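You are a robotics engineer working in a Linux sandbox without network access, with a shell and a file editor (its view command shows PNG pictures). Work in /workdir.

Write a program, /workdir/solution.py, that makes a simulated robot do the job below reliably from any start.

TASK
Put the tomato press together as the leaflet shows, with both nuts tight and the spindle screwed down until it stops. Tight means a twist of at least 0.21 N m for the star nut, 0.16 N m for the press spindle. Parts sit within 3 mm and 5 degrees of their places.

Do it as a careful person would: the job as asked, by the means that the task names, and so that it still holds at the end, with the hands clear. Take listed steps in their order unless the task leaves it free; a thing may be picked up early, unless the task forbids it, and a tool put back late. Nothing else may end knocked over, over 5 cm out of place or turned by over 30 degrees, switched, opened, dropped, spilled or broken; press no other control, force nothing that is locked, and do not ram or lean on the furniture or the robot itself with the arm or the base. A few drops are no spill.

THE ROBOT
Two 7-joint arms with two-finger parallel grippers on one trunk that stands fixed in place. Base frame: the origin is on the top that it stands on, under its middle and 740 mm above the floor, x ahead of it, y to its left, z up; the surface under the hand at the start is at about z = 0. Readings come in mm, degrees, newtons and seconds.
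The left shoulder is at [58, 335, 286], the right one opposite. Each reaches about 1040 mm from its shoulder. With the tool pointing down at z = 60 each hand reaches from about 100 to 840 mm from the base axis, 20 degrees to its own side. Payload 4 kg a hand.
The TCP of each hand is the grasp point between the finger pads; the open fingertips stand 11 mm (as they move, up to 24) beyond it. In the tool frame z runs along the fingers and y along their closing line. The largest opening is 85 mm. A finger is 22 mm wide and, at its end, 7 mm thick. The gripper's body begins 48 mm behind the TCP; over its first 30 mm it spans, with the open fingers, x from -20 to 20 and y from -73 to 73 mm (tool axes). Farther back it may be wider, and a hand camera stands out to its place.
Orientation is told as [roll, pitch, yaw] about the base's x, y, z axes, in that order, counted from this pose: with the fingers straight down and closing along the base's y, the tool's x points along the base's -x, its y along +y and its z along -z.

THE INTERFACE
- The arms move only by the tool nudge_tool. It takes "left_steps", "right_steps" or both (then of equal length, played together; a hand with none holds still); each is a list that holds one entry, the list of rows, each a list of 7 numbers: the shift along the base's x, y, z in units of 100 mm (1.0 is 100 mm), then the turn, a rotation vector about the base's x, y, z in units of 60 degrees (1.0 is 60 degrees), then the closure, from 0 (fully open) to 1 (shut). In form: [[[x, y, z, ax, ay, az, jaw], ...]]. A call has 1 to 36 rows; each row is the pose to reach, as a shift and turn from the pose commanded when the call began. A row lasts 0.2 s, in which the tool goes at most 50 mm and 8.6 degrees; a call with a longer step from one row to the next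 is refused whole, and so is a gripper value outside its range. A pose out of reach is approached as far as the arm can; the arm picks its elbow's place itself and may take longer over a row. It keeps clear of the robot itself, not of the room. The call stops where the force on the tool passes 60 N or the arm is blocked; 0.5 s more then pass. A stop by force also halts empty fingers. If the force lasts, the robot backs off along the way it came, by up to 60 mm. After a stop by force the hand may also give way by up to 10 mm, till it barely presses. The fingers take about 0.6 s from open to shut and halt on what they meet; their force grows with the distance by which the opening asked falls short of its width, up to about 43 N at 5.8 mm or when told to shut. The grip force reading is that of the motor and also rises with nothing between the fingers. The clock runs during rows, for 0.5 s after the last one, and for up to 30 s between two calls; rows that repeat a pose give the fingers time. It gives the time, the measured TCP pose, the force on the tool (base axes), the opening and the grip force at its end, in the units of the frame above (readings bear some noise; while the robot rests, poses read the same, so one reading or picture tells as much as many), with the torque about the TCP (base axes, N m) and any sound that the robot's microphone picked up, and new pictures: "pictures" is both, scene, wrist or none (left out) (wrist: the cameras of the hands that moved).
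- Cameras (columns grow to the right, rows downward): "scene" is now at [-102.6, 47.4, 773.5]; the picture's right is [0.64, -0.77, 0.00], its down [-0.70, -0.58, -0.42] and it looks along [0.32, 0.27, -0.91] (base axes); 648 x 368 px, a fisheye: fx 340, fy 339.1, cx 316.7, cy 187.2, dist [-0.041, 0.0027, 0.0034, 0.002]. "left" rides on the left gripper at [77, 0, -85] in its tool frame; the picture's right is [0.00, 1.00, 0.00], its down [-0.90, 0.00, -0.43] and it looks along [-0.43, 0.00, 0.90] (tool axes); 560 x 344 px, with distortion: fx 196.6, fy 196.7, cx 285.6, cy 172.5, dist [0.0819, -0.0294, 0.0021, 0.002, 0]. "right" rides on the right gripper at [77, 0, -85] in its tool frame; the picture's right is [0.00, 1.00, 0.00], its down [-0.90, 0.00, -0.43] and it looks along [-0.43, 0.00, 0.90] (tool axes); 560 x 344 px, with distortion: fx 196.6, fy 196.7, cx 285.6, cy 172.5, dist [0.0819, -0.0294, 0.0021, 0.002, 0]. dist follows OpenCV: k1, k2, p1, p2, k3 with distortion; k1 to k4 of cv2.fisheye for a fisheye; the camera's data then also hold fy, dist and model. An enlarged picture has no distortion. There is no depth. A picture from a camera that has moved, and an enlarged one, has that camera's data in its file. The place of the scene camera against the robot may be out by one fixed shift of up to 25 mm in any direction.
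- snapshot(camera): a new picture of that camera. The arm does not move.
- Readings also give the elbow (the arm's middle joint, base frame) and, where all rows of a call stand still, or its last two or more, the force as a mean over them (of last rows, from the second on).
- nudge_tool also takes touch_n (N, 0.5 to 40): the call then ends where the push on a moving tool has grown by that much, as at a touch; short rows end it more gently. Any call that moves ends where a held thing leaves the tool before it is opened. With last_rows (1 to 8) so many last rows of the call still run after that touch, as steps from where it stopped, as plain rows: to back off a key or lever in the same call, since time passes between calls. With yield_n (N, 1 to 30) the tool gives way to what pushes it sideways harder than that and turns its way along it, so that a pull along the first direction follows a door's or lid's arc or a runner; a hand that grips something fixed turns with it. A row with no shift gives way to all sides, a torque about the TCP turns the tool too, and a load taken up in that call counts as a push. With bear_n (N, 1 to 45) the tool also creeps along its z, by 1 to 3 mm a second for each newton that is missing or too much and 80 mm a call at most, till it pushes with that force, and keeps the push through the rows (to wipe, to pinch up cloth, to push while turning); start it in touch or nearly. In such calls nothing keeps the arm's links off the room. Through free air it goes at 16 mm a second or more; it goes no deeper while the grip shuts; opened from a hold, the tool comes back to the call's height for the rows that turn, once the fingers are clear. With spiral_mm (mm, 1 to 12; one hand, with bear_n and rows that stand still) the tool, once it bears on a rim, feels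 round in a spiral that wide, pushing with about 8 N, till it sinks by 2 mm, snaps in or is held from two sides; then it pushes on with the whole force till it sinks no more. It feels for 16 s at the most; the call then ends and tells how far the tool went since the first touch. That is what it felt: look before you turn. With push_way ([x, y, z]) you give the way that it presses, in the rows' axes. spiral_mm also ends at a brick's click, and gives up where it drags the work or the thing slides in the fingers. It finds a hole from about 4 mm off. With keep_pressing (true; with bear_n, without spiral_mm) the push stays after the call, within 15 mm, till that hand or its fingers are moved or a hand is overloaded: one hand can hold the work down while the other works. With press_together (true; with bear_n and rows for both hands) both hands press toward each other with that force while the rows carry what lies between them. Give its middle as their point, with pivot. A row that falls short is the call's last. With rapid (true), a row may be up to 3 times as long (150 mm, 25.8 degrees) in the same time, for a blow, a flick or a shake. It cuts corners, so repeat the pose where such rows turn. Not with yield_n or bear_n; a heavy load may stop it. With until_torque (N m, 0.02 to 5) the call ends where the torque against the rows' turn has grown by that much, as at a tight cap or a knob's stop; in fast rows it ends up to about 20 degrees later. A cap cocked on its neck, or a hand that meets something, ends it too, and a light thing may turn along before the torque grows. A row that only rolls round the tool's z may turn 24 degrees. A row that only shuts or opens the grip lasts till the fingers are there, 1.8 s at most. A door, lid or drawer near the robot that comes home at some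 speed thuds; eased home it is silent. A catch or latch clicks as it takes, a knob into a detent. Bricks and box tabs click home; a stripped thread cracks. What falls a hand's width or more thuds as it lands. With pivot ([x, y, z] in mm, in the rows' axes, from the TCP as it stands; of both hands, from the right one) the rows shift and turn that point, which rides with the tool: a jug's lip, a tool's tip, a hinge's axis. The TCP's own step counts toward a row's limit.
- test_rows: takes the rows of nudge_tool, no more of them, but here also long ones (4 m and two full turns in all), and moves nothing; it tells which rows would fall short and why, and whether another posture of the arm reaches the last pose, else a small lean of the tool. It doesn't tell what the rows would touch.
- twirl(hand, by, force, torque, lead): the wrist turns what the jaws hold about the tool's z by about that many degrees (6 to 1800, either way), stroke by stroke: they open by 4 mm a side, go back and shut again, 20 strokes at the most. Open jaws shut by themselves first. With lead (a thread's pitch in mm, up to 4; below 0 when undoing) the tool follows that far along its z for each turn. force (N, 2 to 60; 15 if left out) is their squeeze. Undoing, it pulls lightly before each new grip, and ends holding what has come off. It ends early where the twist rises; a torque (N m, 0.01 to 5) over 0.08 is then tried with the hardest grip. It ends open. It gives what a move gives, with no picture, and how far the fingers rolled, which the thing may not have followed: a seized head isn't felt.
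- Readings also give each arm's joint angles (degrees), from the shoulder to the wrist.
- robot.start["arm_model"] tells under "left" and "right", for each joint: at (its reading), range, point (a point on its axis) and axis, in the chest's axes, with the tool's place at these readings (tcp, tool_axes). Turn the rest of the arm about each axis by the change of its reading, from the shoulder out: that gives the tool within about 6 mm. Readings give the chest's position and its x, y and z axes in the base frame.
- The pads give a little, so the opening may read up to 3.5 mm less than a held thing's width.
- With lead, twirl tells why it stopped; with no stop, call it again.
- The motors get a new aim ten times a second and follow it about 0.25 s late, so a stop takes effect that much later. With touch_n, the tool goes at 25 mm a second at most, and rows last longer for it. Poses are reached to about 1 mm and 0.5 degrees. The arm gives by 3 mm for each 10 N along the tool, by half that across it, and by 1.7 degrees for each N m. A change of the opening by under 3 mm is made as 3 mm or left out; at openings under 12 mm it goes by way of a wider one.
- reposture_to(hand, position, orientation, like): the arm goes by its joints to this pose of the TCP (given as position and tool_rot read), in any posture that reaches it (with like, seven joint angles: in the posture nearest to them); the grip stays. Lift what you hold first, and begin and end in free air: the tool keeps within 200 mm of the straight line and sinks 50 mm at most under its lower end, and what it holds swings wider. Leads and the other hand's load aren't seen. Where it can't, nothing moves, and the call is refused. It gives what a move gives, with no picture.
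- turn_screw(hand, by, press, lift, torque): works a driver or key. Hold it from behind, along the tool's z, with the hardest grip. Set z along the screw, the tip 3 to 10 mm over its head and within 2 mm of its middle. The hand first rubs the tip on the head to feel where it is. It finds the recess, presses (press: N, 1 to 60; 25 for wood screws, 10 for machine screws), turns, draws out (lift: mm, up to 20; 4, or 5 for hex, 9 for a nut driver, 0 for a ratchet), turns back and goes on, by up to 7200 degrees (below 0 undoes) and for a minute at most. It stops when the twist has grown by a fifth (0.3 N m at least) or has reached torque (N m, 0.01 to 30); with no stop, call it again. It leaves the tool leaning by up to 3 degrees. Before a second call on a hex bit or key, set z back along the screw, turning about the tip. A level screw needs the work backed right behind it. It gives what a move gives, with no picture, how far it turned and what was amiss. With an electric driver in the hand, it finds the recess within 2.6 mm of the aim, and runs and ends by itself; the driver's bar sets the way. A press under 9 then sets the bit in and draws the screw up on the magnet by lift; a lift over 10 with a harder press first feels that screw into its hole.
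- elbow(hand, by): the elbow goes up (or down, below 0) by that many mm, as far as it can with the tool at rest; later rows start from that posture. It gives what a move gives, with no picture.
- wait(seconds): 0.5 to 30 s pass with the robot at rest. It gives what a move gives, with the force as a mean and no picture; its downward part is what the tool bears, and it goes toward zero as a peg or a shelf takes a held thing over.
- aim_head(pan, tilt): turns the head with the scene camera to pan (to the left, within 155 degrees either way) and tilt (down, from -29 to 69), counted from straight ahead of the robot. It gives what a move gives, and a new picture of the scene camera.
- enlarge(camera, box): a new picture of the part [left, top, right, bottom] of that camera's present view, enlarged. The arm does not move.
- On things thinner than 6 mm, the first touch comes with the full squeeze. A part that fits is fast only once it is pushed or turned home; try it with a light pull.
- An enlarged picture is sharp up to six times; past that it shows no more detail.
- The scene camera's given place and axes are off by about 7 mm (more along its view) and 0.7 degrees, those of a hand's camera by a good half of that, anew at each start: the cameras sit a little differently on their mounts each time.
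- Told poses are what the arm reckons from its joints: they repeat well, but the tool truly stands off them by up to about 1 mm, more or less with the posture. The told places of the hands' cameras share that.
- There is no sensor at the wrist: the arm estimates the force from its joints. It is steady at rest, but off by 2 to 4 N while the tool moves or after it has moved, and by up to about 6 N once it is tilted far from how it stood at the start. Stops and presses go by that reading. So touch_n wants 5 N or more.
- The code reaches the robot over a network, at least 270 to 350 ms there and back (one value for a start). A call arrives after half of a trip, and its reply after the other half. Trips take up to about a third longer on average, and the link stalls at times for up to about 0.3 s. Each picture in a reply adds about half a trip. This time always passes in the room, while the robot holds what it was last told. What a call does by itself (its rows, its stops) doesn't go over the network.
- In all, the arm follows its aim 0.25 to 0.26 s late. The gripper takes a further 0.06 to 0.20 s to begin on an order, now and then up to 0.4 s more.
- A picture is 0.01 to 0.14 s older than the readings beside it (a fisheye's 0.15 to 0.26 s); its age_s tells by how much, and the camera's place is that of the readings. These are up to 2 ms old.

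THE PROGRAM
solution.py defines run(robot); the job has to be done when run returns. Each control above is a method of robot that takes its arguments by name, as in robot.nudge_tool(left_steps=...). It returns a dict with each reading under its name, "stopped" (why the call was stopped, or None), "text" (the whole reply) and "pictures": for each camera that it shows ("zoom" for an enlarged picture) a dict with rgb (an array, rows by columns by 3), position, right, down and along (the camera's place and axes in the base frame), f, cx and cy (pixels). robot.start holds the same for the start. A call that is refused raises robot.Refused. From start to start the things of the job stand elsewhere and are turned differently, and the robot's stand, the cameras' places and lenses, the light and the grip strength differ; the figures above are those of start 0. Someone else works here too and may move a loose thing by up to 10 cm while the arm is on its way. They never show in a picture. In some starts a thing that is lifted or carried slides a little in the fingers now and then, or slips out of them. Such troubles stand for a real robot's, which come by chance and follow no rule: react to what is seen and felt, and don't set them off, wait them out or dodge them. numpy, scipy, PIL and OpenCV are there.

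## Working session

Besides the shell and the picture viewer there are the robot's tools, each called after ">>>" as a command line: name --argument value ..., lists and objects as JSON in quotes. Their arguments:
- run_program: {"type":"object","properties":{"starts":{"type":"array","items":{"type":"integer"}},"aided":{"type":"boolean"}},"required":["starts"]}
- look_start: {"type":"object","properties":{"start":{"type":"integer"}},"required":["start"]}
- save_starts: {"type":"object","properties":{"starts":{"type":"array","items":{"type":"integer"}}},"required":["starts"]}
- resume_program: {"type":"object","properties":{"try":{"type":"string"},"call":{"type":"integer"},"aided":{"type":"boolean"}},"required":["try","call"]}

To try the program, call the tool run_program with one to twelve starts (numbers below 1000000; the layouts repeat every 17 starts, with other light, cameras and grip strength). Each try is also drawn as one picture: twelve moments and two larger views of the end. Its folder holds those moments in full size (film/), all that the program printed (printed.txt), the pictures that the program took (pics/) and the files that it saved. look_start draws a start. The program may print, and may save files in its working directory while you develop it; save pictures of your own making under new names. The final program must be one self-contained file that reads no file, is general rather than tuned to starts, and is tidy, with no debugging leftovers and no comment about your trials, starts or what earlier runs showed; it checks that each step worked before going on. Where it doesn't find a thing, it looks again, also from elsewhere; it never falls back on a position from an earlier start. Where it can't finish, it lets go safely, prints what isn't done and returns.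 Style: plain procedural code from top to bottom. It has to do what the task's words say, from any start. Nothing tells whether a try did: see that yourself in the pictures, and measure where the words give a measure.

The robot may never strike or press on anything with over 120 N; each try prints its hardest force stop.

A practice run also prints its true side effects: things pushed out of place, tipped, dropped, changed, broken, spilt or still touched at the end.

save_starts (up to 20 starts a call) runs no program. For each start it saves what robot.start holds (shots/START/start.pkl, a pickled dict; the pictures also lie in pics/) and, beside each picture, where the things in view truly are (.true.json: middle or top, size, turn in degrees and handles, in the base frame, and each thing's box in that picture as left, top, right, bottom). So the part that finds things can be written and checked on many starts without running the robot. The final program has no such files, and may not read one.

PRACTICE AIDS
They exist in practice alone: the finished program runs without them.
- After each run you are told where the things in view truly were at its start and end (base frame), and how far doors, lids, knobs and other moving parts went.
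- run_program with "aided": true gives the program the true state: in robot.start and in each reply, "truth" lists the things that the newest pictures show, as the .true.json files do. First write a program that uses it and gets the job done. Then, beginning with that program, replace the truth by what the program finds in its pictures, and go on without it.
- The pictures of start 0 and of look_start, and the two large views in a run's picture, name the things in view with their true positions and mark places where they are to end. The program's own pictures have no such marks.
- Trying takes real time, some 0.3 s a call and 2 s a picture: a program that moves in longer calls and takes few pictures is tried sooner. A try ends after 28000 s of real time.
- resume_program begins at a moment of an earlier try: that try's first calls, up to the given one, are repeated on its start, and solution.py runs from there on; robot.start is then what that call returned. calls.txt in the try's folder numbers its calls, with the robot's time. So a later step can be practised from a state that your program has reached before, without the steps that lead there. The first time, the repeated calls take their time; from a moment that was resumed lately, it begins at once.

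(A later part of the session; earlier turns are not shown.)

```bash
cd /workdir; cat src/a_head.py src/b_shape.py src/c_see.py
```

```text
"""Put the tomato press together: plate, thrust block, ten staves, hoop, yoke, two nuts, spindle.

Lengths are in mm and angles in degrees. A pose is a 4x4 matrix in the robot's base frame.
"""
import functools

import cv2
import numpy as np
from scipy.spatial.transform import Rotation

cv2.setNumThreads(1)

S = {}  # everything that the program knows; filled in by run()

X, Y, Z = np.eye(3)
DOWN = np.diag([-1.0, 1.0, -1.0, 1.0])  # the tool with its fingers straight down


# ---------------------------------------------------------------- poses

def shift(x=0.0, y=0.0, z=0.0):
    pose = np.eye(4)
    pose[:3, 3] = x, y, z
    return pose


def turn(axis, degrees):
    return twist(np.r_[0, 0, 0, np.asarray(axis, float) * np.radians(degrees)])


def twist(six):
    """The pose with this shift and this rotation vector (radians)."""
    pose = shift(*six[:3])
    pose[:3, :3] = cv2.Rodrigues(np.array(six[3:], float))[0]
    return pose


def inv(pose):
    return np.linalg.inv(pose)


def apply(pose, points):
    """Points carried by one pose, or by each of a stack of poses."""
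    return points @ np.swapaxes(pose[..., :3, :3], -1, -2) + pose[..., None, :3, 3]


def unit(v):
    return v / np.maximum(np.linalg.norm(v, axis=-1, keepdims=True), 1e-9)


def rotvec(a, b):
    """The turn from pose a to pose b, about the base's axes, in degrees."""
    r = b[..., :3, :3] @ np.swapaxes(a[..., :3, :3], -1, -2)
    sine = np.stack([r[..., 2, 1] - r[..., 1, 2], r[..., 0, 2] - r[..., 2, 0], r[..., 1, 0] - r[..., 0, 1]], -1) / 2
    size = np.arctan2(np.linalg.norm(sine, axis=-1), (np.trace(r, axis1=-2, axis2=-1) - 1) / 2)
    return np.degrees(unit(sine + 2e-9 * Z) * size[..., None])


def distance(a, b):
    return np.linalg.norm(a[..., :3, 3] - b[..., :3, 3], axis=-1)


def angle(a, b):
    return np.linalg.norm(rotvec(a, b), axis=-1)


def lean(pose):
    """How far the pose's z axis is from plumb, up or down."""
    return np.degrees(np.arccos(np.minimum(np.abs(pose[..., 2, 2]), 1)))


def heading(v):
    return np.degrees(np.arctan2(v[..., 1], v[..., 0]))


def wrap(degrees):
    return (degrees + 180) % 360 - 180


def grid(*axes):
    return np.stack(np.meshgrid(*axes, indexing='ij'), -1).reshape(-1, len(axes)).astype(float)


def span(low, high, step):
    return np.linspace(low, high, int(np.ceil((high - low) / step)) + 1)


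def ring(radius, z=0.0, corners=32, phase=0.0):
    a = np.radians(phase + np.arange(corners) * 360 / corners)
    return np.c_[radius * np.cos(a), radius * np.sin(a), np.full(corners, float(z))]


# ---------------------------------------------------------------- shapes

TABLE, WOOD, BROWN, RED, DARK, PALE, OTHER = 1, 2, 4, 8, 16, 32, 64  # the colours that pictures are sorted into


def loft(low, high, round_=False, colour=None, edges='lsh'):
    """A convex solid between two polygons; edges names those that show: low, side, high."""
    low, high = np.array(low, float), np.array(high, float)
    middle = (low.mean(0) + high.mean(0)) / 2
    normals = np.cross(np.roll(high, -1, 0) - low, high - np.roll(low, -1, 0))
    caps = [np.cross(p - p.mean(0), np.roll(p, -1, 0) - p.mean(0)).sum(0) for p in (low, high)]
    normals, anchors = unit(np.vstack([normals, caps])), np.vstack([low, low[0], high[0]])
    normals *= np.sign(((anchors - middle) * normals).sum(1))[:, None]
    corners, offsets = np.vstack([low, high]), (normals * anchors).sum(1)
    return dict(low=low, high=high, normals=normals, offsets=offsets, planes=np.c_[normals, offsets].astype(np.float32),
                middle=middle, radius=np.linalg.norm(corners - middle, axis=1).max(), round=round_, colour=colour, edges=edges,
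                box=np.array([corners.min(0), corners.max(0)], np.float32)[..., None])


def oblong(x0, x1, y0, y1, z):
    return np.array([[x0, y0, z], [x1, y0, z], [x1, y1, z], [x0, y1, z]], float)


def cuboid(x0, x1, y0, y1, z0, z1, colour=None, edges='lsh'):
    return loft(oblong(x0, x1, y0, y1, z0), oblong(x0, x1, y0, y1, z1), False, colour, edges)


def drum(radius, z0, z1, colour=None, edges='lsh', x=0.0, corners=32):
    return loft(ring(radius, z0, corners) + x * X, ring(radius, z1, corners) + x * X, True, colour, edges)


def slab(profile, half_width, colour=None, edges='lsh'):
    """A solid with this outline in the x-z plane."""
    return loft(*[[(x, y, z) for x, z in profile] for y in (-half_width, half_width)], False, colour, edges)


def lobed(radius, depth, lobes, z):
    outline = ring(1.0, 0.0, 8 * lobes)
    return outline * (radius - depth * (1 - np.cos(np.arange(8 * lobes) * np.pi / 4)) / 2)[:, None] + z * Z


def inside(solid, points, margin=0.0):
    return (points @ solid['normals'].T - solid['offsets']).max(-1) < margin


def skin(solids, step):
    """Points all over these solids, about a step apart."""
    points = []
    for solid in solids:
        low, high = solid['low'], solid['high']
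        outlines = [low + part * (high - low) for part in span(0, 1, step / np.linalg.norm(high - low, axis=1).max())]
        for cap in (low, high):
            size = np.linalg.norm(cap - cap.mean(0), axis=1).mean()
            outlines += [cap + part * (cap.mean(0) - cap) for part in span(0, 1, 1.3 * step / size)[1:]]
        dense = np.vstack([low, high] + [a + span(0, 1, step / (np.linalg.norm(b - a) + 1e-6))[:, None] * (b - a)
                                         for outline in outlines for a, b in zip(outline, np.roll(outline, -1, 0))])
        points.append(dense[np.unique(np.round(dense / (0.8 * step)), axis=0, return_index=True)[1]])
    points = np.vstack(points)
    return points[~np.any([inside(solid, points, -0.5) for solid in solids], 0)]


def face_spots(solid):
    """Points on a solid's faces, well within their edges, each with its normal and colour."""
    low, high, normals = solid['low'], solid['high'], solid['normals']
    faces = [([low[i - 1], low[i], high[i], high[i - 1]], normals[i - 1]) for i in range(0, len(low), 3 if solid['round'] else 1)]
    spots = []
    for cap, normal in ((low, normals[-2]), (high, normals[-1])):
        if len(cap) == 4:
            faces.append((cap, normal))
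        else:
            spots += [(0.65 * corner + 0.35 * cap.mean(0), normal) for corner in cap[::1 + len(cap) // 16]]
    for (a, b, c, d), normal in faces:
        counts = [int(np.clip(np.linalg.norm(side) / 14, 1, 7)) for side in (b - a, d - a)]
        for u, v in grid(*[(np.arange(count) + 0.5) / count for count in counts]):
            spots.append(((1 - v) * (a + u * (b - a)) + v * (d + u * (c - d)), normal))
    return [(point, normal, solid['colour']) for point, normal in spots]


def make_shape(solids, lines=(), step=4.0, spots=()):
    """Solids with sample points on their edges. A line is (polygon, normal), spots are (points, normal, colour)."""
    segments, spots = [], [(point, normal, colour) for points, normal, colour in spots for point in points]
    for solid in solids:
        low, high, normals = solid['low'], solid['high'], solid['normals']
        for i in range(len(low)):
            j = (i + 1) % len(low)
            for kind, a, b, other in (('l', low[i], low[j], -2), ('h', high[i], high[j], -1), ('s', low[j], high[j], j)):
                if kind in solid['edges']:
                    segments.append((a, b, normals[i], normals[other], kind == 's' and solid['round']))
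        spots += [spot for spot in face_spots(solid) if spot[2] and not any(inside(other, spot[0] + spot[1]) for other in solids)]
    for polygon, normal in lines:
        segments += [(a, b, normal, normal, False) for a, b in zip(polygon[:-1], polygon[1:])]
    rows = []
    for a, b, first, second, outline_only in segments:
        count = int(max(1, round(np.linalg.norm(b - a) / step)))
        rows += [np.r_[a + (b - a) * (k + 0.5) / count, unit(b - a), first, second, outline_only] for k in range(count)]
    rows = np.array(rows).reshape(-1, 13)
    corners = np.vstack([solid[k] for solid in solids for k in ('low', 'high')])
    return dict(solids=solids, points=rows[:, :3], along=rows[:, 3:6], first=rows[:, 6:9], second=rows[:, 9:12],
                outline_only=rows[:, 12] > 0, corners=corners, middle=(corners.min(0) + corners.max(0)) / 2,
                radius=np.ptp(corners, axis=0).max() / 2, spots=np.array([spot[0] for spot in spots]),
                spot_normals=np.array([spot[1] for spot in spots]), spot_colours=np.array([spot[2] for spot in spots], np.uint8))


def closed(polygon):
    return np.vstack([polygon, polygon[:1]])


def hidden(solids, pose, eye, points):
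    """Which of the points these solids, at this pose, hide from the eye."""
    back = inv(pose)
    eye = apply(back, eye[None])[0]
    rays = apply(back, points) - eye
    ways = unit(rays)
    result = np.zeros(len(points), bool)
    for solid in solids:
        to_middle = solid['middle'] - eye
        near = np.flatnonzero(~result & (np.square(ways @ to_middle) > to_middle @ to_middle - solid['radius'] ** 2))
        if len(near):
            slope = rays[near] @ solid['normals'].T
            cut = (solid['offsets'] - 0.25 - solid['normals'] @ eye) / np.where(np.abs(slope) < 1e-9, 1e-9, slope)
            enter = np.where(slope < 0, cut, 0).max(1)
            result[near] = enter < np.where(slope >= 0, cut, 1).min(1).clip(max=1)
    return result


def fingertip(opening):
    """How far the fingertips stand beyond the TCP at this opening."""
    return np.sqrt(57.15 ** 2 - (opening / 2 - 5.3) ** 2) - 32.4


def hand_solids(opening, link_width=20):
    """Two pads with their backs, two links, the palm, then the body and what is mounted on it."""
    half, tip = opening / 2, fingertip(opening)
    knee = -64 - 27 * opening / 85
    link = [(half + 1, tip - 39), (half + 15, tip - 39), (half + 33, tip - 49), (max(70, half + 30), knee), (55, -98), (7, -89)]
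    pads, links = [], []
    for side in (1, -1):
        pads += [cuboid(-11, 11, side * half, side * (half + 7), tip - 37.5, tip),
                 cuboid(-11, 11, side * (half + 7), side * (half + 13.5), tip - 42, tip - 6.5)]
        links.append(loft(*[[(x, side * y, z) for y, z in link] for x in (-link_width, link_width)]))
    return pads + links + [cuboid(-20, 20, -25, 25, -100, -46), drum(40, -230, -98, corners=12),
                           cuboid(-56, -30, -15, 15, -123, -83), cuboid(35, 99, -15, 15, -120, -78),
                           cuboid(30, 86, -46, 46, -162, -122)]


@functools.cache
def hand_points(opening):
    """Points on the hand, and the room that each needs around it."""
    solids = hand_solids(opening)
    groups = [skin(solids[:4], 8.5), skin(solids[4:7], 18), skin(solids[7:], 30)]
    return np.vstack(groups), np.repeat([0.0, 2.0, 5.0], [len(group) for group in groups])

# ---------------------------------------------------------------- pictures

def project(view, points):
    """Pixels and depths of points."""
    local = (points - view['eye']) @ view['axes']
    depth = np.maximum(local[..., 2], 1.0)
    return local[..., :2] * (view['f'] / depth)[..., None] + view['centre'], depth


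def lookup(image, pixels):
    """The image's values at these pixels; zero outside of it."""
    flat = pixels.reshape(-1, 2).astype(np.float32)
    padded = np.zeros((len(flat) // 4096 + 1, 4096, 2), np.float32)
    padded.reshape(-1, 2)[:len(flat)] = flat
    values = cv2.remap(image, padded if len(flat) >= 4096 else padded[:, :len(flat) + 1], None, cv2.INTER_LINEAR)
    return values.reshape((-1,) + image.shape[2:])[:len(flat)].reshape(pixels.shape[:-1] + image.shape[2:])


def in_sight(view, points):
    """Which points lie within the picture and clear of the hand."""
    return lookup(view['open'], project(view, points)[0]) > 0


def tones(rgb):
    """Brightness, redness and yellowness, as logarithms, so that exposure and colour cast only shift them."""
    r, g, b = np.moveaxis(np.log(rgb.astype(np.float32) + 8), 2, 0)
    return np.dstack([(r + g + b) / 3, r - g, g - b])


def ground(view, pixels, z=0.0):
    """Where the rays through these pixels come down to the height z."""
    rays = np.c_[(pixels - view['centre']) / view['f'], np.ones(len(pixels))] @ view['axes'].T
    return view['eye'] + rays * np.minimum((view['eye'][2] - z) / np.maximum(-rays[:, 2:], 1e-3), 3000)


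def covered(view, blocks, grow=0):
    """The pixels that these blocks, each a list of solids with a pose, cover."""
    mask = np.zeros(view['tone'].shape[:2], np.uint8)
    for solids, pose in blocks:
        for solid in solids:
            corners = apply(pose, np.vstack([solid['low'], solid['high']]))
            depth = (corners - view['eye']) @ view['axes'][:, 2] - 8
            if depth.max() < 0:
                continue
            a, b = (v.ravel() for v in np.meshgrid(np.flatnonzero(depth >= 0), np.flatnonzero(depth < 0)))
            cuts = corners[a] + (depth[a] / (depth[a] - depth[b]))[:, None] * (corners[b] - corners[a])
            pixels = project(view, np.vstack([corners[depth >= 0], cuts]))[0]
            frame = oblong(-1, mask.shape[1], -1, mask.shape[0], 0)[:, :2].astype(np.float32)
            area, outline = cv2.intersectConvexConvex(cv2.convexHull(pixels.astype(np.float32)), frame)
            if area > 0:
                cv2.fillConvexPoly(mask, cv2.convexHull(np.round(outline * 4).astype(np.int32)), 1, shift=2)
    return cv2.dilate(mask, np.ones((2 * grow + 1,) * 2, np.uint8)) > 0


def grain(view, point):
    """The size of a pixel at this point."""
    return float(project(view, point)[1]) / view['f']


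def shown_edges(shape, pose, view, others=(), samples=700):
    """The edge samples of a shape that face this view and that neither it nor the others hide."""
    rays = apply(inv(pose), view['eye'][None])[0] - shape['points']
    first, second = ((rays * shape[k]).sum(1) > 0 for k in ('first', 'second'))
    points = apply(pose, shape['points'])
    index = np.flatnonzero(np.where(shape['outline_only'], first != second, first | second))
    index = index[np.linspace(0, len(index) - 1, min(samples, len(index))).astype(int)]
    for solids, place in [(shape['solids'], pose)] * (len(shape['solids']) > 1) + list(others):
        index = index[~hidden(solids, place, view['eye'], points[index])]
    return index


def find_edges(view, points, along, reach):
    """For edge samples: the pixel, its normal, how far off along it the picture has an edge, and how clear that is."""
    pixels, depth = project(view, points)
    step = project(view, points + along)[0] - pixels
    tangent = unit(step)
    normal = tangent[:, ::-1] * [1, -1]
    size = int(np.clip(np.ceil(reach * view['f'] / np.median(depth)), 2, 30))
    offsets = np.arange(-size - 2, size + 3)
    strip = (pixels[:, None, None] + offsets[:, None, None] * normal[:, None, None]
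             + np.array([-2.0, 0, 2])[:, None] * tangent[:, None, None])
    profile = lookup(view['tone'], strip.clip(0, np.array(view['tone'].shape[1::-1]) - 1)).mean(2)
    slope = np.linalg.norm(profile[:, 2:] - profile[:, :-2], axis=2)
    before, here, after = slope[:, :-2], slope[:, 1:-1], slope[:, 2:]
    clear = here / (here + 0.12) * ((here >= before) & (here >= after))
    best = (clear * np.exp(-0.8 * (offsets[2:-2] / size) ** 2)).argmax(1)
    a, b, c, clear = (v[np.arange(len(points)), best] for v in (before, here, after, clear))
    off = best - size + ((a - c) / np.minimum(2 * (a - 2 * b + c), -1e-6)).clip(-0.5, 0.5)
    clear = clear * (b > 0.045) * (np.linalg.norm(step, axis=1) * depth / view['f'] > 0.25)
    return pixels, normal, off, clear, depth


def fit(shape, pose, views, slack, others=(), reaches=(4, 3, 2, 1.2, 0.8), frame=np.eye(4)):
    """Move a shape till its edges lie on those in the views.

    slack says how far it may go along and about the three axes of a frame that rides with it (mm, degrees).
    Returns the pose and the share of its shown edges that the pictures bear out.
    """
    slack = np.array(slack, float) * np.repeat([1, np.pi / 180], 3) + 1e-6
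    total, support = np.zeros(6), 0.0
    for reach in reaches:
        rows, misses, weights, scales = [], [], [], []
        for view in views:
            index = shown_edges(shape, pose, view, others)
            index = index[in_sight(view, apply(pose, shape['points'][index]))]
            if len(index) < 4:
                continue
            local = shape['points'][index]
            pixels, normal, off, clear, depth = find_edges(view, apply(pose, local), shape['along'][index] @ pose[:3, :3].T, reach)
            sideways = np.c_[normal, -((pixels - view['centre']) * normal).sum(1) / view['f']] @ view['axes'].T @ (pose @ frame)[:3, :3]
            rows.append(np.hstack([sideways, np.cross(apply(inv(frame), local), sideways)]))
            misses.append(off * depth / view['f'])
            weights.append(clear)
            scales.append(np.maximum(reach / 3, 0.5 * depth / view['f']))
        if not rows:
            return pose, 0.0
        rows, misses, weights, scales = (np.concatenate(v) for v in (rows, misses, weights, scales))
        step = np.zeros(6)
        for n in range(6):
            w = weights / (1 + ((misses - rows @ step) / (scales * (2 if n < 2 else 1))) ** 2) ** 2 / (2 * scales) ** 2
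            step = np.linalg.solve((rows.T * w) @ rows + np.diag(slack ** -2), (rows.T * w) @ misses - total / slack ** 2)
        pose, total = pose @ frame @ twist(step) @ inv(frame), total + step
        support = np.mean((weights > 0.3) & (np.abs(misses - rows @ step) < np.maximum(0.7, 2 * scales)))
    return pose, support



def edge_maps(view, slop):
    """For each of eight directions, how clear an edge that runs that way is within slop pixels."""
    if slop not in view:
        tone = cv2.GaussianBlur(view['tone'], (0, 0), 0.6)
        gx, gy = (cv2.Sobel(tone, cv2.CV_32F, a, 1 - a, scale=0.25) for a in (1, 0))
        across = np.arctan2(2 * (gx * gy).sum(2), (gx * gx - gy * gy).sum(2)) / 2
        slope = np.sqrt((gx * gx + gy * gy).sum(2))
        clear = slope / (slope + 0.12) * (slope > 0.04)
        rows, columns = np.indices(slope.shape, np.float32)
        for side in (1, -1):
            clear *= slope >= cv2.remap(slope, columns + side * np.cos(across), rows + side * np.sin(across), cv2.INTER_LINEAR)
        maps = []
        for k in range(8):
            spread = best = (255 * clear * np.maximum(-np.cos(2 * across - k * np.pi / 4), 0) ** 3).astype(np.uint8)
            for n in range(1, slop + 1):
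                spread = cv2.dilate(spread, cv2.getStructuringElement(cv2.MORPH_CROSS if n % 2 else cv2.MORPH_RECT, (3, 3)))
                best = np.maximum(best, cv2.convertScaleAbs(spread, alpha=1 - 0.6 * (n / (slop + 0.5)) ** 2))
            maps.append(best)
        view[slop] = np.array(maps)
    return view[slop]


def pixel_table(view, points, shifts):
    """Rows and columns of the points, moved by each of the shifts."""
    local = ((points - view['eye']) @ view['axes']).astype(np.float32) + (shifts @ view['axes']).astype(np.float32)[:, None]
    scale = np.float32(view['f']) / np.maximum(local[..., 2], 1)
    return tuple((local[..., k] * scale + np.float32(view['centre'][k] + 0.5)).clip(0, size - 1).astype(np.int32)
                 for k, size in zip((1, 0), view['tone'].shape))


def edge_scores(shape, pose, shifts, view, slop, samples=64):
    """How well the view's edges bear out the shape at this pose, moved by each of the shifts, and how much of it shows."""
    index = shown_edges(shape, pose, view, samples=2 * samples)
    if len(index) < 4:
        return np.zeros(len(shifts)), np.zeros(len(shifts))
    index = index[np.linspace(0, len(index) - 1, min(samples, len(index))).astype(int)]
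    points = apply(pose, shape['points'][index])
    way = project(view, points + shape['along'][index] @ pose[:3, :3].T)[0] - project(view, points)[0]
    rows, columns = pixel_table(view, points, shifts)
    shown = view['open'][rows, columns]
    clear = edge_maps(view, int(np.clip(round(slop), 1, 12)))[np.round(heading(way) / 22.5).astype(int) % 8, rows, columns]
    return (clear * shown).sum(1) / (255 * np.maximum(shown.sum(1), 1)), shown.mean(1)


def facing_spots(shape, pose, view):
    """The places and colours of those spots on a shape that face the camera."""
    eye = apply(inv(pose), view['eye'][None])[0]
    facing = (unit(eye - shape['spots']) * shape['spot_normals']).sum(1) > 0.2
    shaded = (shape['spot_colours'] == WOOD) & (shape['spot_normals'] @ pose[2, :3] < 0.5)
    return apply(pose, shape['spots'][facing]), (shape['spot_colours'] | np.uint8(BROWN) * shaded)[facing]


def colour_scores(shape, pose, shifts, view):
    """The share of the shape's spots that have their colour in the view, for each of the shifts."""
    points, colours = facing_spots(shape, pose, view)
    rows, columns = pixel_table(view, points, shifts)
    shown = view['open'][rows, columns]
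    return (((view['colour'][rows, columns] & colours) > 0) * shown).sum(1) / np.maximum(shown.sum(1), 1)
```

```bash
cd /workdir; cat src/d_arm.py src/e_parts.py
```

```text
# ---------------------------------------------------------------- the arms

SIDE = {'left': 1, 'right': -1}
OTHER_HAND = {'left': 'right', 'right': 'left'}


def arm_foot(hand):
    return np.array(S['arm'][hand]['point'][0][:2])


@functools.cache
def joint_table(hand):
    """For each joint: its reading in the arm's model, a point on its axis, the axis, and that as a cross product."""
    model = S['arm'][hand]
    axes = unit(np.array(model['axis'], float))
    return [(at, np.array(point), axis, np.cross(np.eye(3), axis)) for at, point, axis in zip(model['at'], model['point'], axes)]


def forward(hand, q):
    """Tool poses, joint places and joint axes for a stack of joint angles."""
    rot, move = np.eye(3) * np.ones((len(q), 1, 1)), S['chest']
    places, axes = np.zeros((2, len(q), 7, 3))
    for j, (at, point, axis, cross) in enumerate(joint_table(hand)):
        places[:, j], axes[:, j] = rot @ point + move, rot @ axis
        a = np.radians(q[:, j] - at)[:, None, None]
        rot = rot + rot @ (np.sin(a) * cross + (1 - np.cos(a)) * (cross @ cross))
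        move = places[:, j] - rot @ point
    tool = np.eye(4) * np.ones((len(q), 1, 1))
    tool[:, :3, :3] = rot @ np.array(S['arm'][hand]['tool_axes']).T
    tool[:, :3, 3] = rot @ np.array(S['arm'][hand]['tcp']) + move
    return tool, places, axes


def solve(hand, goals, q, rounds):
    """Joint angles for the goals by least joint motion from q, as the arm itself finds them."""
    limits = np.array(S['arm'][hand]['range']) + [2, -2]
    limits[3, 0] = 14
    for n in range(rounds + 1):
        tool, places, axes = forward(hand, q)
        error = np.hstack([(goals[..., :3, 3] - tool[:, :3, 3]) / 300, np.radians(rotvec(tool, goals))])
        if n == rounds or np.abs(error).max() < 2e-4:
            return q, 300 * np.linalg.norm(error, axis=1), places
        jac = np.concatenate([np.cross(axes, tool[:, None, :3, 3] - places) / 300, axes], 2)
        step = (jac @ np.linalg.solve(np.swapaxes(jac, 1, 2) @ jac + 5e-4 * np.eye(6), error[..., None]))[..., 0]
        step *= np.minimum(1, 0.4 / np.maximum(np.abs(step).max(1, keepdims=True), 1e-9))
        q = np.clip(q + np.degrees(step), limits[:, 0], limits[:, 1])


def tool_pose(hand):
    pose = shift(*S['read'][hand + '_position'])
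    pose[:3, :3] = Rotation.from_euler('xyz', S['read'][hand + '_tool_rot'], degrees=True).as_matrix() @ DOWN[:3, :3]
    return pose


def joints(hand):
    return np.array(S['read'][hand + '_joint angles'], float)


def gap(hand):
    return S['read'][hand + '_finger_gap']


def force(hand):
    return np.array(S['read'][hand + '_wrist_force'], float)


def line(a, b, mm=46.0, degrees=8.0):
    """Poses along the straight way from a to b, without a itself."""
    rot = rotvec(a, b)
    count = int(max(1, np.ceil(distance(a, b) / mm), np.ceil(np.linalg.norm(rot) / degrees)))
    poses = []
    for part in np.arange(1, count + 1) / count:
        pose = twist(np.r_[0, 0, 0, np.radians(rot) * part]) @ a
        pose[:3, 3] = a[:3, 3] + part * (b[:3, 3] - a[:3, 3])
        poses.append(pose)
    return poses



def command(name, **arguments):
    S['read'] = getattr(S['robot'], name)(**arguments)
    return S['read']


def play(hand, poses, **options):
    """Send the hand through these poses. Returns why it stopped short, if it did."""
    poses = np.array(poses)
    while len(poses):
        start = tool_pose(hand)
        rows = np.c_[(poses[:36, :3, 3] - start[:3, 3]) / 100, rotvec(start, poses[:36]) / 60]
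        steps = np.diff(np.vstack([np.zeros(6), rows]), axis=0)
        allowed = (np.linalg.norm(steps[:, :3], axis=1) < 0.499) & (np.linalg.norm(steps[:, 3:], axis=1) < 0.143)
        count = np.r_[allowed, False].argmin()
        if not count:
            return 'the arm fell short'
        rows = np.c_[rows[:count], np.full(count, S['jaw'][hand])]
        if command('nudge_tool', **{hand + '_steps': [rows.tolist()]}, **options)['stopped']:
            return S['read']['stopped']
        poses = poses[count:]
    return None


def aim_jaws(hand, opening):
    """The opening that the hand takes up during its next move."""
    S['jaw'][hand] = float(np.clip(1 - opening / 85, 0, 1))


def set_jaws(hand, opening):
    aim_jaws(hand, opening)
    play(hand, [tool_pose(hand)] * 2)


# ---------------------------------------------------------------- the things

FLOOR = 20.0  # the inside of the base, above the table
POCKET = 61.2  # from the base's middle to that of a pocket
POST = 135.0  # from the base's middle to a post
POST_TOP = 88.2
TABLE_DEPTH = 814.0
STRETCH = 1300.0  # the length of table, from the wall, that the press's parts are laid out on


def circle(radius, z, corners=16, x=0.0):
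    return closed(ring(radius, z, corners) + x * X), Z


def base_shape():
    """x runs along the posts and the spout points along -y."""
    solids = [drum(92, 0, 32, None, '', corners=24), drum(72, 32, 42, None, '', corners=10),
              cuboid(-20, 20, -114, -88, 0, 31, None, '')]
    lines = [(ring(radius, 32.3, 24, -75)[:-1], Z) for radius in (92.3, 87.7)] + [circle(73.7, 42.5, 10)]
    for k in range(10):
        outer, tab = np.array([[67.5, -18, 42.5], [67.5, 18, 42.5]]), closed(oblong(52, 54.9, -13.2, 13.2, 42.4))
        lines += [(apply(turn(Z, 18 + 36 * k), polygon), Z) for polygon in (outer, tab)]
    for side in (1, -1):
        solids += [cuboid(side * 92, side * 151, -22.4, 22.4, 0, 13.6, None, 'h'),
                   drum(9, 13.6, POST_TOP, None, 'sh', side * POST, 16), drum(3.9, POST_TOP, 112.1, None, 'sh', side * POST, 12)]
        lines.append((np.array([[side * 23.3, -87, 32.3], [side * 9.5, -113, 32.3]]), Z))
    tops = np.vstack([ring(80, 32.5, 16), ring(35, 42.5, 8), grid([-140, -110, 110, 140], [-14, 14], [14])])
    return make_shape(solids, lines, spots=[(tops, Z, RED)])


def yoke_shape():
    solids, lines = [drum(15.8, 39, 64, RED, corners=24)], [circle(7.7, 64)]
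    for side in (1, -1):
        solids += [cuboid(side * 96, side * 150, -13.1, 13.1, 0, 11.8, RED),
                   slab([(side * x, z) for x, z in ((84, 0), (98, 0), (88, 49), (78, 55.5), (78, 40))], 11.3, RED),
                   slab([(side * x, z) for x, z in ((10, 40), (78, 40), (78, 55.5), (10, 59.8))], 11.3, RED, 'lh')]
        lines.append(circle(4.3, 11.8, 12, side * POST))
    return make_shape(solids, lines, 3)


def hoop_shape():
    """Segments of a ring; only the round edges show."""
    outer, inner = closed(ring(74.3, 0, 24)), closed(ring(55.5, 0, 24))
    sections = [np.array([a + 12 * Z, b, b + 16 * Z, a + 16 * Z]) for a, b in zip(inner, outer)]
    shape = make_shape([drum(74, 0, 16, corners=48)], [circle(55.5, 16, 48)], spots=[(ring(65, 16, 20), Z, PALE | DARK)])
    return dict(shape, solids=[loft(a, b) for a, b in zip(sections[:-1], sections[1:])])


def stave_shape():
    """x runs across its width and z along its length."""
    ends = [loft(oblong(-16, 16, -5, 5, side * 46), oblong(-14.2, 14.2, -3.2, 3.2, side * 50), edges='sh') for side in (1, -1)]
    shape = make_shape([cuboid(-16, 16, -5, 5, -46, 46, WOOD)] + ends, step=2.5)
    return dict(shape, solids=[cuboid(-15.9, 15.9, -4.9, 4.9, -48, 48)])


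def rack_shape():
    slots = [(closed(oblong(x - 17.2, x + 17.2, y - 6, y + 6, 26)), Z) for x, y in grid(span(-96, 96, 48), [-30, 30])]
    return make_shape([cuboid(-121.7, 121.7, -48, 48, 0, 26, BROWN)], slots)


def leaflet_shape():
    """The board leans back along x from its front edge."""
    board = np.array([[0, -210, 1], [0, 210, 1], [143, 210, 265], [143, -210, 265.0]])
    margin = np.array([[143 * part, y, 265 * part] for part, y in grid([0.06, 0.35, 0.65, 0.94], [-195, -105, 0, 105, 195])])
    return make_shape([slab([(-3, 0), (195, 0), (146, 280)], 213, None, '')], [(closed(board), Z)], 8, [(margin, Z, PALE | DARK)])


def room_shape():
    """From the table's rear corner at the wall: x runs to the railing and y into the wall."""
    outline = oblong(0, TABLE_DEPTH, -1900, 0, 0)[[0, 3, 2, 1]]
    wall, railing = cuboid(-1500, 1500, 0, 900, -100, 2000, None, ''), cuboid(TABLE_DEPTH + 15, TABLE_DEPTH + 200, -3000, 0, -100, 320, None, '')
    return make_shape([wall, railing], [(outline + 0.5 * Z, Z)], 20)


def trunk_shape():
    mast = loft(oblong(-45, 25, -18, 18, 110), oblong(-190, -50, -25, 25, 850))
    return make_shape([drum(54, 0, 85, corners=16), cuboid(-125, 72, -33, 33, 80, 115), mast], step=500)


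def finger_marks():
    """Edges of the open gripper that its own camera sees."""
    marks = [[[11, 44, 6], [11, 44, -26.5], [11, 49.1, -26.5], [11, 49.1, 7.3], [11, 44, 7.3]],
             [[-11, 42.6, 6], [-11, 42.6, -20]], [[7, 42.6, 11.1], [-6, 42.6, 11.1]],
             [[11, 0, -51], [11, 7.8, -48.9], [11, 15.1, -48.9], [11, 15.1, -51.4]],
             closed(ring(1.33, 0, 8))[:, [2, 0, 1]] + [11, 33.7, -53.5]]
    return make_shape([cuboid(-1, 1, -1, 1, -200, -199, None, '')],
                      [(np.array(mark, float) * [1, side, 1], X) for mark in marks for side in (1, -1)], 1.5)


SHAPES = dict(
    base=base_shape(), yoke=yoke_shape(), hoop=hoop_shape(), stave=stave_shape(), rack=rack_shape(),
    leaflet=leaflet_shape(), room=room_shape(), trunk=trunk_shape(), column=make_shape([drum(47, 0, 300, corners=12)], step=500),
    plate=make_shape([drum(50.5, 0, 12.2, WOOD), drum(16, 12.2, 55, WOOD), drum(6, 55, 66, None, 'ls', corners=16)],
                     [circle(4.5, 68)], 2.5),
    block=make_shape([drum(20, 0, 43, WOOD), drum(17, 43, 44.8, PALE | DARK, 'h')], step=2),
    holder=make_shape([drum(30, 0, 35, BROWN)], [circle(7.5, 35)], 3),
    nut=make_shape([drum(8.5, 0, 8, None, 'ls', corners=16), drum(14.3, 8, 22, DARK)], [circle(3.9, 22, 12)], 1.5),
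    spindle=make_shape([drum(6, 0, 50, None, 'ls', corners=16), drum(10, 50, 57.4, None, '', corners=12),
                        drum(25.7, 57.4, 71.4, DARK), drum(23, 71.4, 74, DARK, 'h')], step=2))


def resting(kind, rotation, support=0.0):
    """The pose of a thing so turned, with its middle over the origin and its lowest point at the support's height."""
    middle = apply(rotation, SHAPES[kind]['middle'][None])[0]
    return shift(-middle[0], -middle[1], support - apply(rotation, SHAPES[kind]['corners'])[:, 2].min()) @ rotation


# for each kind: a colour that it shows at a point, and the turn after which it looks the same
SIGNS = dict(base=(RED, (80, 0, 32), 360), yoke=(RED, (40, 0, 55), 180), rack=(BROWN, (0, 0, 26), 180),
             plate=(WOOD, (0, 0, 12), 0), hoop=(PALE | DARK, (65, 0, 16), 0), block=(WOOD | PALE, (0, 0, 30), 0),
             holder=(BROWN, (17, 0, 35), 0), spindle=(DARK, (0, 0, 64), 360), nut=(DARK, (0, 0, 15), 0),
             stave=(WOOD, (0, 0, 0), 180))
# the ways a kind may rest, if not just upright on the table: its tilt about x and the height of its support
LYING = 71.6
RESTS = dict(spindle=[(LYING, 0), (0, 4)], stave=[(90, 0), (90, 12), (90, 26), (0, 0)])
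COUNTS = dict(base=1, yoke=1, rack=1, plate=1, hoop=1, block=1, holder=1, spindle=1, nut=2, stave=10)

MAP_SIZE = 420  # the table's map, in cells of 5 mm
CELLS = grid(np.arange(MAP_SIZE) * 5 - 700, np.arange(MAP_SIZE) * 5 - 700, [0])


def seats_for(kind, place=0):
    """The poses, in the base's frame, that a part may have in the press; place tells which pocket or post."""
    if kind == 'stave':
        return np.array([turn(Z, 18 + 36 * place) @ shift(POCKET, 0, FLOOR + 50) @ turn(Z, yaw) @ turn(X, tilt)
                         for yaw, tilt in grid([90, 270], [0, 180])])
    x, z = dict(plate=(0, FLOOR), block=(0, FLOOR + 55), hoop=(0, FLOOR + 88), yoke=(0, POST_TOP),
                nut=(POST * (1 - 2 * place), 110), spindle=(0, POST_TOP + 62))[kind]
    return np.array([shift(x, 0, z) @ turn(Z, yaw) for yaw in range(0, 360, 180 if kind == 'yoke' else 15)])
```

```bash
cd /workdir; cat src/f_move.py src/g_look.py
```

```text
# ---------------------------------------------------------------- room to move

def bounds(thing):
    """The corners of the box round a thing, and the inverse of its pose."""
    if thing.get('bounds', [None])[0] is not thing['pose']:
        corners = apply(thing['pose'], SHAPES[thing['kind']]['corners']).astype(np.float32)
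        thing['bounds'] = thing['pose'], corners.min(0), corners.max(0), inv(thing['pose']).astype(np.float32)
    return thing['bounds'][1:]


def room_at(points, skip=(), most=20):
    """How far points are from the nearest thing on the table, up to the most."""
    flat = np.ascontiguousarray(points.reshape(-1, 3).T, np.float32)
    room = np.full(flat.shape[1], most, np.float32)
    low, high = flat.min(1) - most, flat.max(1) + most
    for thing in S['things']:
        first, last, back = bounds(thing)
        if (first > high).any() or (last < low).any() or thing.get('hand') or any(thing is other for other in skip):
            continue
        near = np.flatnonzero(((flat > first[:, None] - most) & (flat < last[:, None] + most)).all(0))
        local = back[:3, :3] @ flat[:, near] + back[:3, 3:]
        for solid in SHAPES[thing['kind']]['solids'] if len(near) else []:
            close = np.flatnonzero(((local > solid['box'][0] - most) & (local < solid['box'][1] + most)).all(0))
            apart = (solid['planes'][:, :3] @ local[:, close] - solid['planes'][:, 3:]).max(0)
            room[near[close]] = np.minimum(room[near[close]], apart)
    return room.reshape(points.shape[:-1])


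def clutter_room(points):
    """How far points are from the low things of no known kind."""
    cells = (points[..., 1::-1] - CELLS[0, :2]) / 5
    return np.maximum(lookup(S['clutter'], cells), points[..., 2] - 25)


def from_rod(points, a, b):
    """How far points are from the straight line between a and b."""
    along = (((points - a) * (b - a)).sum(-1) / np.square(b - a).sum(-1)).clip(0, 1)
    return np.linalg.norm(points - a - along[..., None] * (b - a), axis=-1)


def note_rest(hand):
    """Note where an arm's links are while it waits."""
    tool, places, _ = forward(hand, joints(hand)[None])
    S['rods'][hand] = [(places[0, 1], places[0, 3], 55), (places[0, 3], places[0, 5], 55), (places[0, 5], tool[0, :3, 3], 90)]


def room_from_robot(points, hand):
    """How far points are from the other arm, where it last came to rest."""
    rods = S['rods'][OTHER_HAND[hand]]
    flat = np.ascontiguousarray(points.reshape(-1, 3).T)
    low, high = flat.min(1) - 130, flat.max(1) + 130
    return np.min([np.full(points.shape[:-1], 99.0)]
                  + [from_rod(points, a, b) - radius for a, b, radius in rods
                     if (np.maximum(a, b) > low).all() and (np.minimum(a, b) < high).all()], 0)


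def hand_room(hand, poses, opening, skip=()):
    """The least room around the hand at each of these poses."""
    points, needs = hand_points(int(round(opening)))
    points = apply(poses, points)
    room = np.minimum(room_at(points, skip, 23), clutter_room(points))
    room = np.minimum(room, room_from_robot(points[:, ::3], hand).min(1)[:, None]) - needs
    return np.minimum(room.min(1), np.where(needs > 0, points[..., 2] + 2, 99).min(1))


@functools.cache
def thing_points(kind):
    return skin(SHAPES[kind]['solids'], 9)


def load_room(hand, thing, poses, skip=()):
    """The least room around a carried thing at each of these poses of it."""
    points = apply(poses, thing_points(thing['kind']))
    return np.minimum(room_at(points, [thing, *skip]), room_from_robot(points, hand)).min(1)


def arm_room(hand, places):
    """The least room around the arm's links, for a stack of joint places."""
    parts = span(0, 1, 0.125)[:, None]
    links = [places[:, None, a] + parts * (places[:, None, b] - places[:, None, a]) for a, b in ((1, 3), (3, 5), (5, 6))]
    points = np.concatenate(links, 1)
    own = [thing for thing in S['things'] if thing.get('arm') == hand]
    room = np.minimum(np.minimum(room_at(points, own, 80), points[..., 2]), room_from_robot(points, hand))
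    column = from_rod(links[2], np.r_[arm_foot(hand), 0], np.r_[arm_foot(hand), 300]) - 47
    return np.minimum(room.min(1), column.min(1)) - 50


# ---------------------------------------------------------------- travel

def to_polar(hand, poses):
    """Bearing and distance from the arm's foot, height, the fingers' lean (two parts) and the roll about them."""
    out = poses[..., :2, 3] - arm_foot(hand)
    bearing = heading(out)
    local = Rotation.from_rotvec(-bearing[..., None] * Z, degrees=True).as_matrix() @ poses[..., :3, :3]
    swing = unit(np.cross(-Z, local[..., 2])) * np.degrees(np.arccos(-local[..., 2, 2:].clip(-1, 1)))
    upright = Rotation.from_rotvec(-swing, degrees=True).as_matrix() @ local
    return np.stack([bearing, np.linalg.norm(out, axis=-1), poses[..., 2, 3], swing[..., 0], swing[..., 1],
                     heading(upright[..., 0])], -1)


def from_polar(hand, polar):
    """The poses for a stack of such figures; at no roll the camera is on the outer side."""
    polar = np.array(polar, float)
    turns = [polar[:, :1] * Z, polar[:, 3:6] * [1, 1, 0], (polar[:, 5:] + 180) * Z]
    bearing, swing, roll = (Rotation.from_rotvec(t, degrees=True).as_matrix() for t in turns)
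    poses = np.tile(np.eye(4), (len(polar), 1, 1))
    poses[:, :3, :3] = bearing @ swing @ roll @ DOWN[:3, :3]
    poses[:, :3, 3] = np.r_[arm_foot(hand), 0] + bearing[:, :, 0] * polar[:, 1:2] + polar[:, 2:3] * Z
    return poses


def postures(hand, poses):
    """Elbow-up joint angles for these poses, and what each costs; a pose out of reach costs 999."""
    polar = to_polar(hand, poses)
    q = np.tile([0.0, 30, 0, 90, 0, 60, 0], (len(poses), 1))
    q[:, 0], q[:, 6] = -SIDE[hand] * polar[:, 0], -SIDE[hand] * polar[:, 5].clip(-150, 150)
    q, miss, places = solve(hand, poses, q, 14)
    limits = np.array(S['arm'][hand]['range'])
    spare = np.minimum(q - limits[:, 0], limits[:, 1] - q)
    room = arm_room(hand, places)
    cost = np.maximum(0, 1 - spare / [20, 20, 100, 30, 60, 20, 25]).sum(1) + np.maximum(0, 1 - room / 25)
    return q, np.where((miss < 0.5) & (spare.min(1) > 4) & (room > 4), cost, 999)


def route(hand, start, goal, height, spin):
    """Poses from the start up to the height, round the arm's foot and down to the goal, eased at each corner."""
    first, last = to_polar(hand, start), to_polar(hand, goal)
    last[5] += 360 * spin
    stops = [first, last] if height is None else [first, np.r_[first[:2], height, first[3:]], np.r_[last[:2], height, last[3:]], last]
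    poses = []
    for a, b in zip(stops[:-1], stops[1:]):
        fine = from_polar(hand, a + span(0, 1, 0.025)[:, None] * (b - a))
        length = np.r_[0, np.cumsum(np.maximum(distance(fine[:-1], fine[1:]) / 44, angle(fine[:-1], fine[1:]) / 7.4))]
        if length[-1] > 0.005:
            steps = np.r_[0.4, np.ones(max(0, int(np.ceil(length[-1] - 1.25)))), 0.6, 0.25]
            parts = np.interp(np.cumsum(steps) / steps.sum() * length[-1], length, span(0, 1, 0.025))
            poses += list(from_polar(hand, a + parts[:, None] * (b - a)))
    return np.array(poses or [goal])


def follows(hand, poses, q):
    """The joint angles after these poses if the arm can follow them from q, else None."""
    q, trail = q[None], []
    for pose in poses:
        q, miss, places = solve(hand, pose, q, 3)
        if miss[0] > 1.5:
            return None
        trail.append(places[0])
    return q[0] if arm_room(hand, np.array(trail)).min() > 0 else None


def way_room(hand, poses):
    """The least room around the hand and its load at each pose."""
    room = np.minimum(hand_room(hand, poses, max(gap(hand), 85 * (1 - S['jaw'][hand]))), poses[:, 2, 3] - 20)
    thing = S['held'][hand]
    if thing:
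        lowest = apply(poses @ thing['grip'], SHAPES[thing['kind']]['corners'])[..., 2].min(1)
        room = np.min([room, load_room(hand, thing, poses @ thing['grip']), lowest], 0)
    return room


def find_route(hand, goal, then=()):
    """The shortest clear route to the goal from which the arm can go on through further poses, or None."""
    start = tool_pose(hand)
    top = max(start[2, 3], goal[2, 3])
    roll = to_polar(hand, goal)[5] - to_polar(hand, start)[5]
    routes = [route(hand, start, goal, height, spin) for spin in (-1, 0, 1) if abs(roll + 360 * spin) < 370
              for height in [None, top] + [h for h in (130, 190, 260, 340, 420) if h > top + 20]]
    at_start, at_goal = way_room(hand, np.array([start, goal]))
    for poses in sorted(routes, key=len):
        gone = [0.25 * distance(poses, end) + 0.25 * angle(poses, end) for end in (start, goal)]
        needs = np.minimum(np.minimum(min(at_start, 6) - 2 + gone[0], min(at_goal, 6) - 2 + gone[1]), 16)
        if (way_room(hand, poses) >= needs).all() and follows(hand, [*poses, *then], joints(hand)) is not None:
            return poses
    return None


def travel(hand, goal, then=()):
    """Take the hand to the goal through free air. Returns whether it got there."""
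    poses = find_route(hand, goal, then)
    if poses is None:
        unwind(hand, goal)
        poses = find_route(hand, goal, then)
    return poses is not None and not play(hand, poses) and distance(tool_pose(hand), goal) < 6


def unwind(hand, goal):
    """High over the table, bring the arm into the elbow-up posture that leads to the goal."""
    here, there = to_polar(hand, tool_pose(hand)), to_polar(hand, goal)
    high = from_polar(hand, [[here[0], np.clip(here[1], 330, 450), 450, 0, -15, roll] for roll in (here[5], there[5].clip(-140, 140))])
    poses = find_route(hand, high[0])
    if poses is not None:
        play(hand, poses)
    if tool_pose(hand)[2, 3] > 300:
        orientation = Rotation.from_matrix(high[1, :3, :3] @ DOWN[:3, :3]).as_euler('xyz', degrees=True)
        try:
            command('reposture_to', hand=hand, position=high[1, :3, 3].tolist(), orientation=orientation.tolist(),
                    like=postures(hand, high[1:])[0][0].tolist())
        except S['robot'].Refused:
            pass


# ---------------------------------------------------------------- looking

def camera_pose(picture):
    pose = shift(*picture['position'])
    pose[:3, :3] = np.array([picture['right'], picture['down'], picture['along']]).T
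    return pose


def make_view(hand, picture, opening):
    """A picture with its camera's place; 'open' marks the pixels that the hand leaves free."""
    tool = camera_pose(picture) @ inv(S['told'][hand])
    camera = tool @ S['camera'][hand]
    view = dict(eye=camera[:3, 3], axes=camera[:3, :3], f=picture['f'], centre=np.array([picture['cx'], picture['cy']]) - 0.5,
                tone=tones(picture['rgb']), tool=tool, hand=hand)
    view['rgb'] = picture['rgb']  #dev
    view['open'] = np.pad(np.ones(np.array(picture['rgb'].shape[:2]) - 4, np.uint8), 2)
    if opening is not None:
        view['open'] &= ~covered(view, [(hand_solids(opening, 15)[:7] + [cuboid(0, 38, -24, 24, -100, -66)], tool)], 2)
    return view


def look(hand, points=None):
    """A view from the hand's camera, enlarged so far that it still holds these points."""
    lens = S['robot'].start['pictures'][hand]
    size = np.array(lens['rgb'].shape[1::-1])
    low, high = np.zeros(2), size
    if points is not None:
        local = apply(inv(tool_pose(hand) @ S['camera'][hand]), points)
        pixels = (1.03 * lens['f'] * local[:, :2] / np.maximum(local[:, 2:], 1) + [lens['cx'], lens['cy']]).clip(0, size)
        half = size / 2 * np.clip(((np.ptp(pixels, axis=0) + 8) / size).max(), 1 / 6, 1)
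        middle = ((pixels.min(0) + pixels.max(0)) / 2).clip(half, size - half)
        low, high = middle - half, middle + half
    picture = S['robot'].enlarge(camera=hand, box=np.round(np.r_[low, high]).astype(int).tolist())['pictures']['zoom']
    keep(hand, picture)  #dev
    return make_view(hand, picture, gap(hand))


def true_camera(hand, picture):
    """Where the camera sits on the tool, from a picture of the open fingers."""
    view, marks = make_view(hand, picture, None), finger_marks()
    shifts = grid(*[span(-14, 14, 0.9)] * 3)
    best = shifts[edge_scores(marks, view['tool'], shifts @ view['tool'][:3, :3].T, view, 3, 200)[0].argmax()]
    seen, support = fit(marks, view['tool'] @ shift(*best), [view], [2, 2, 2, 0.15, 0.15, 0.15], reaches=(1, 0.7, 0.5, 0.4))
    return inv(seen) @ view['tool'] @ S['camera'][hand], support
```

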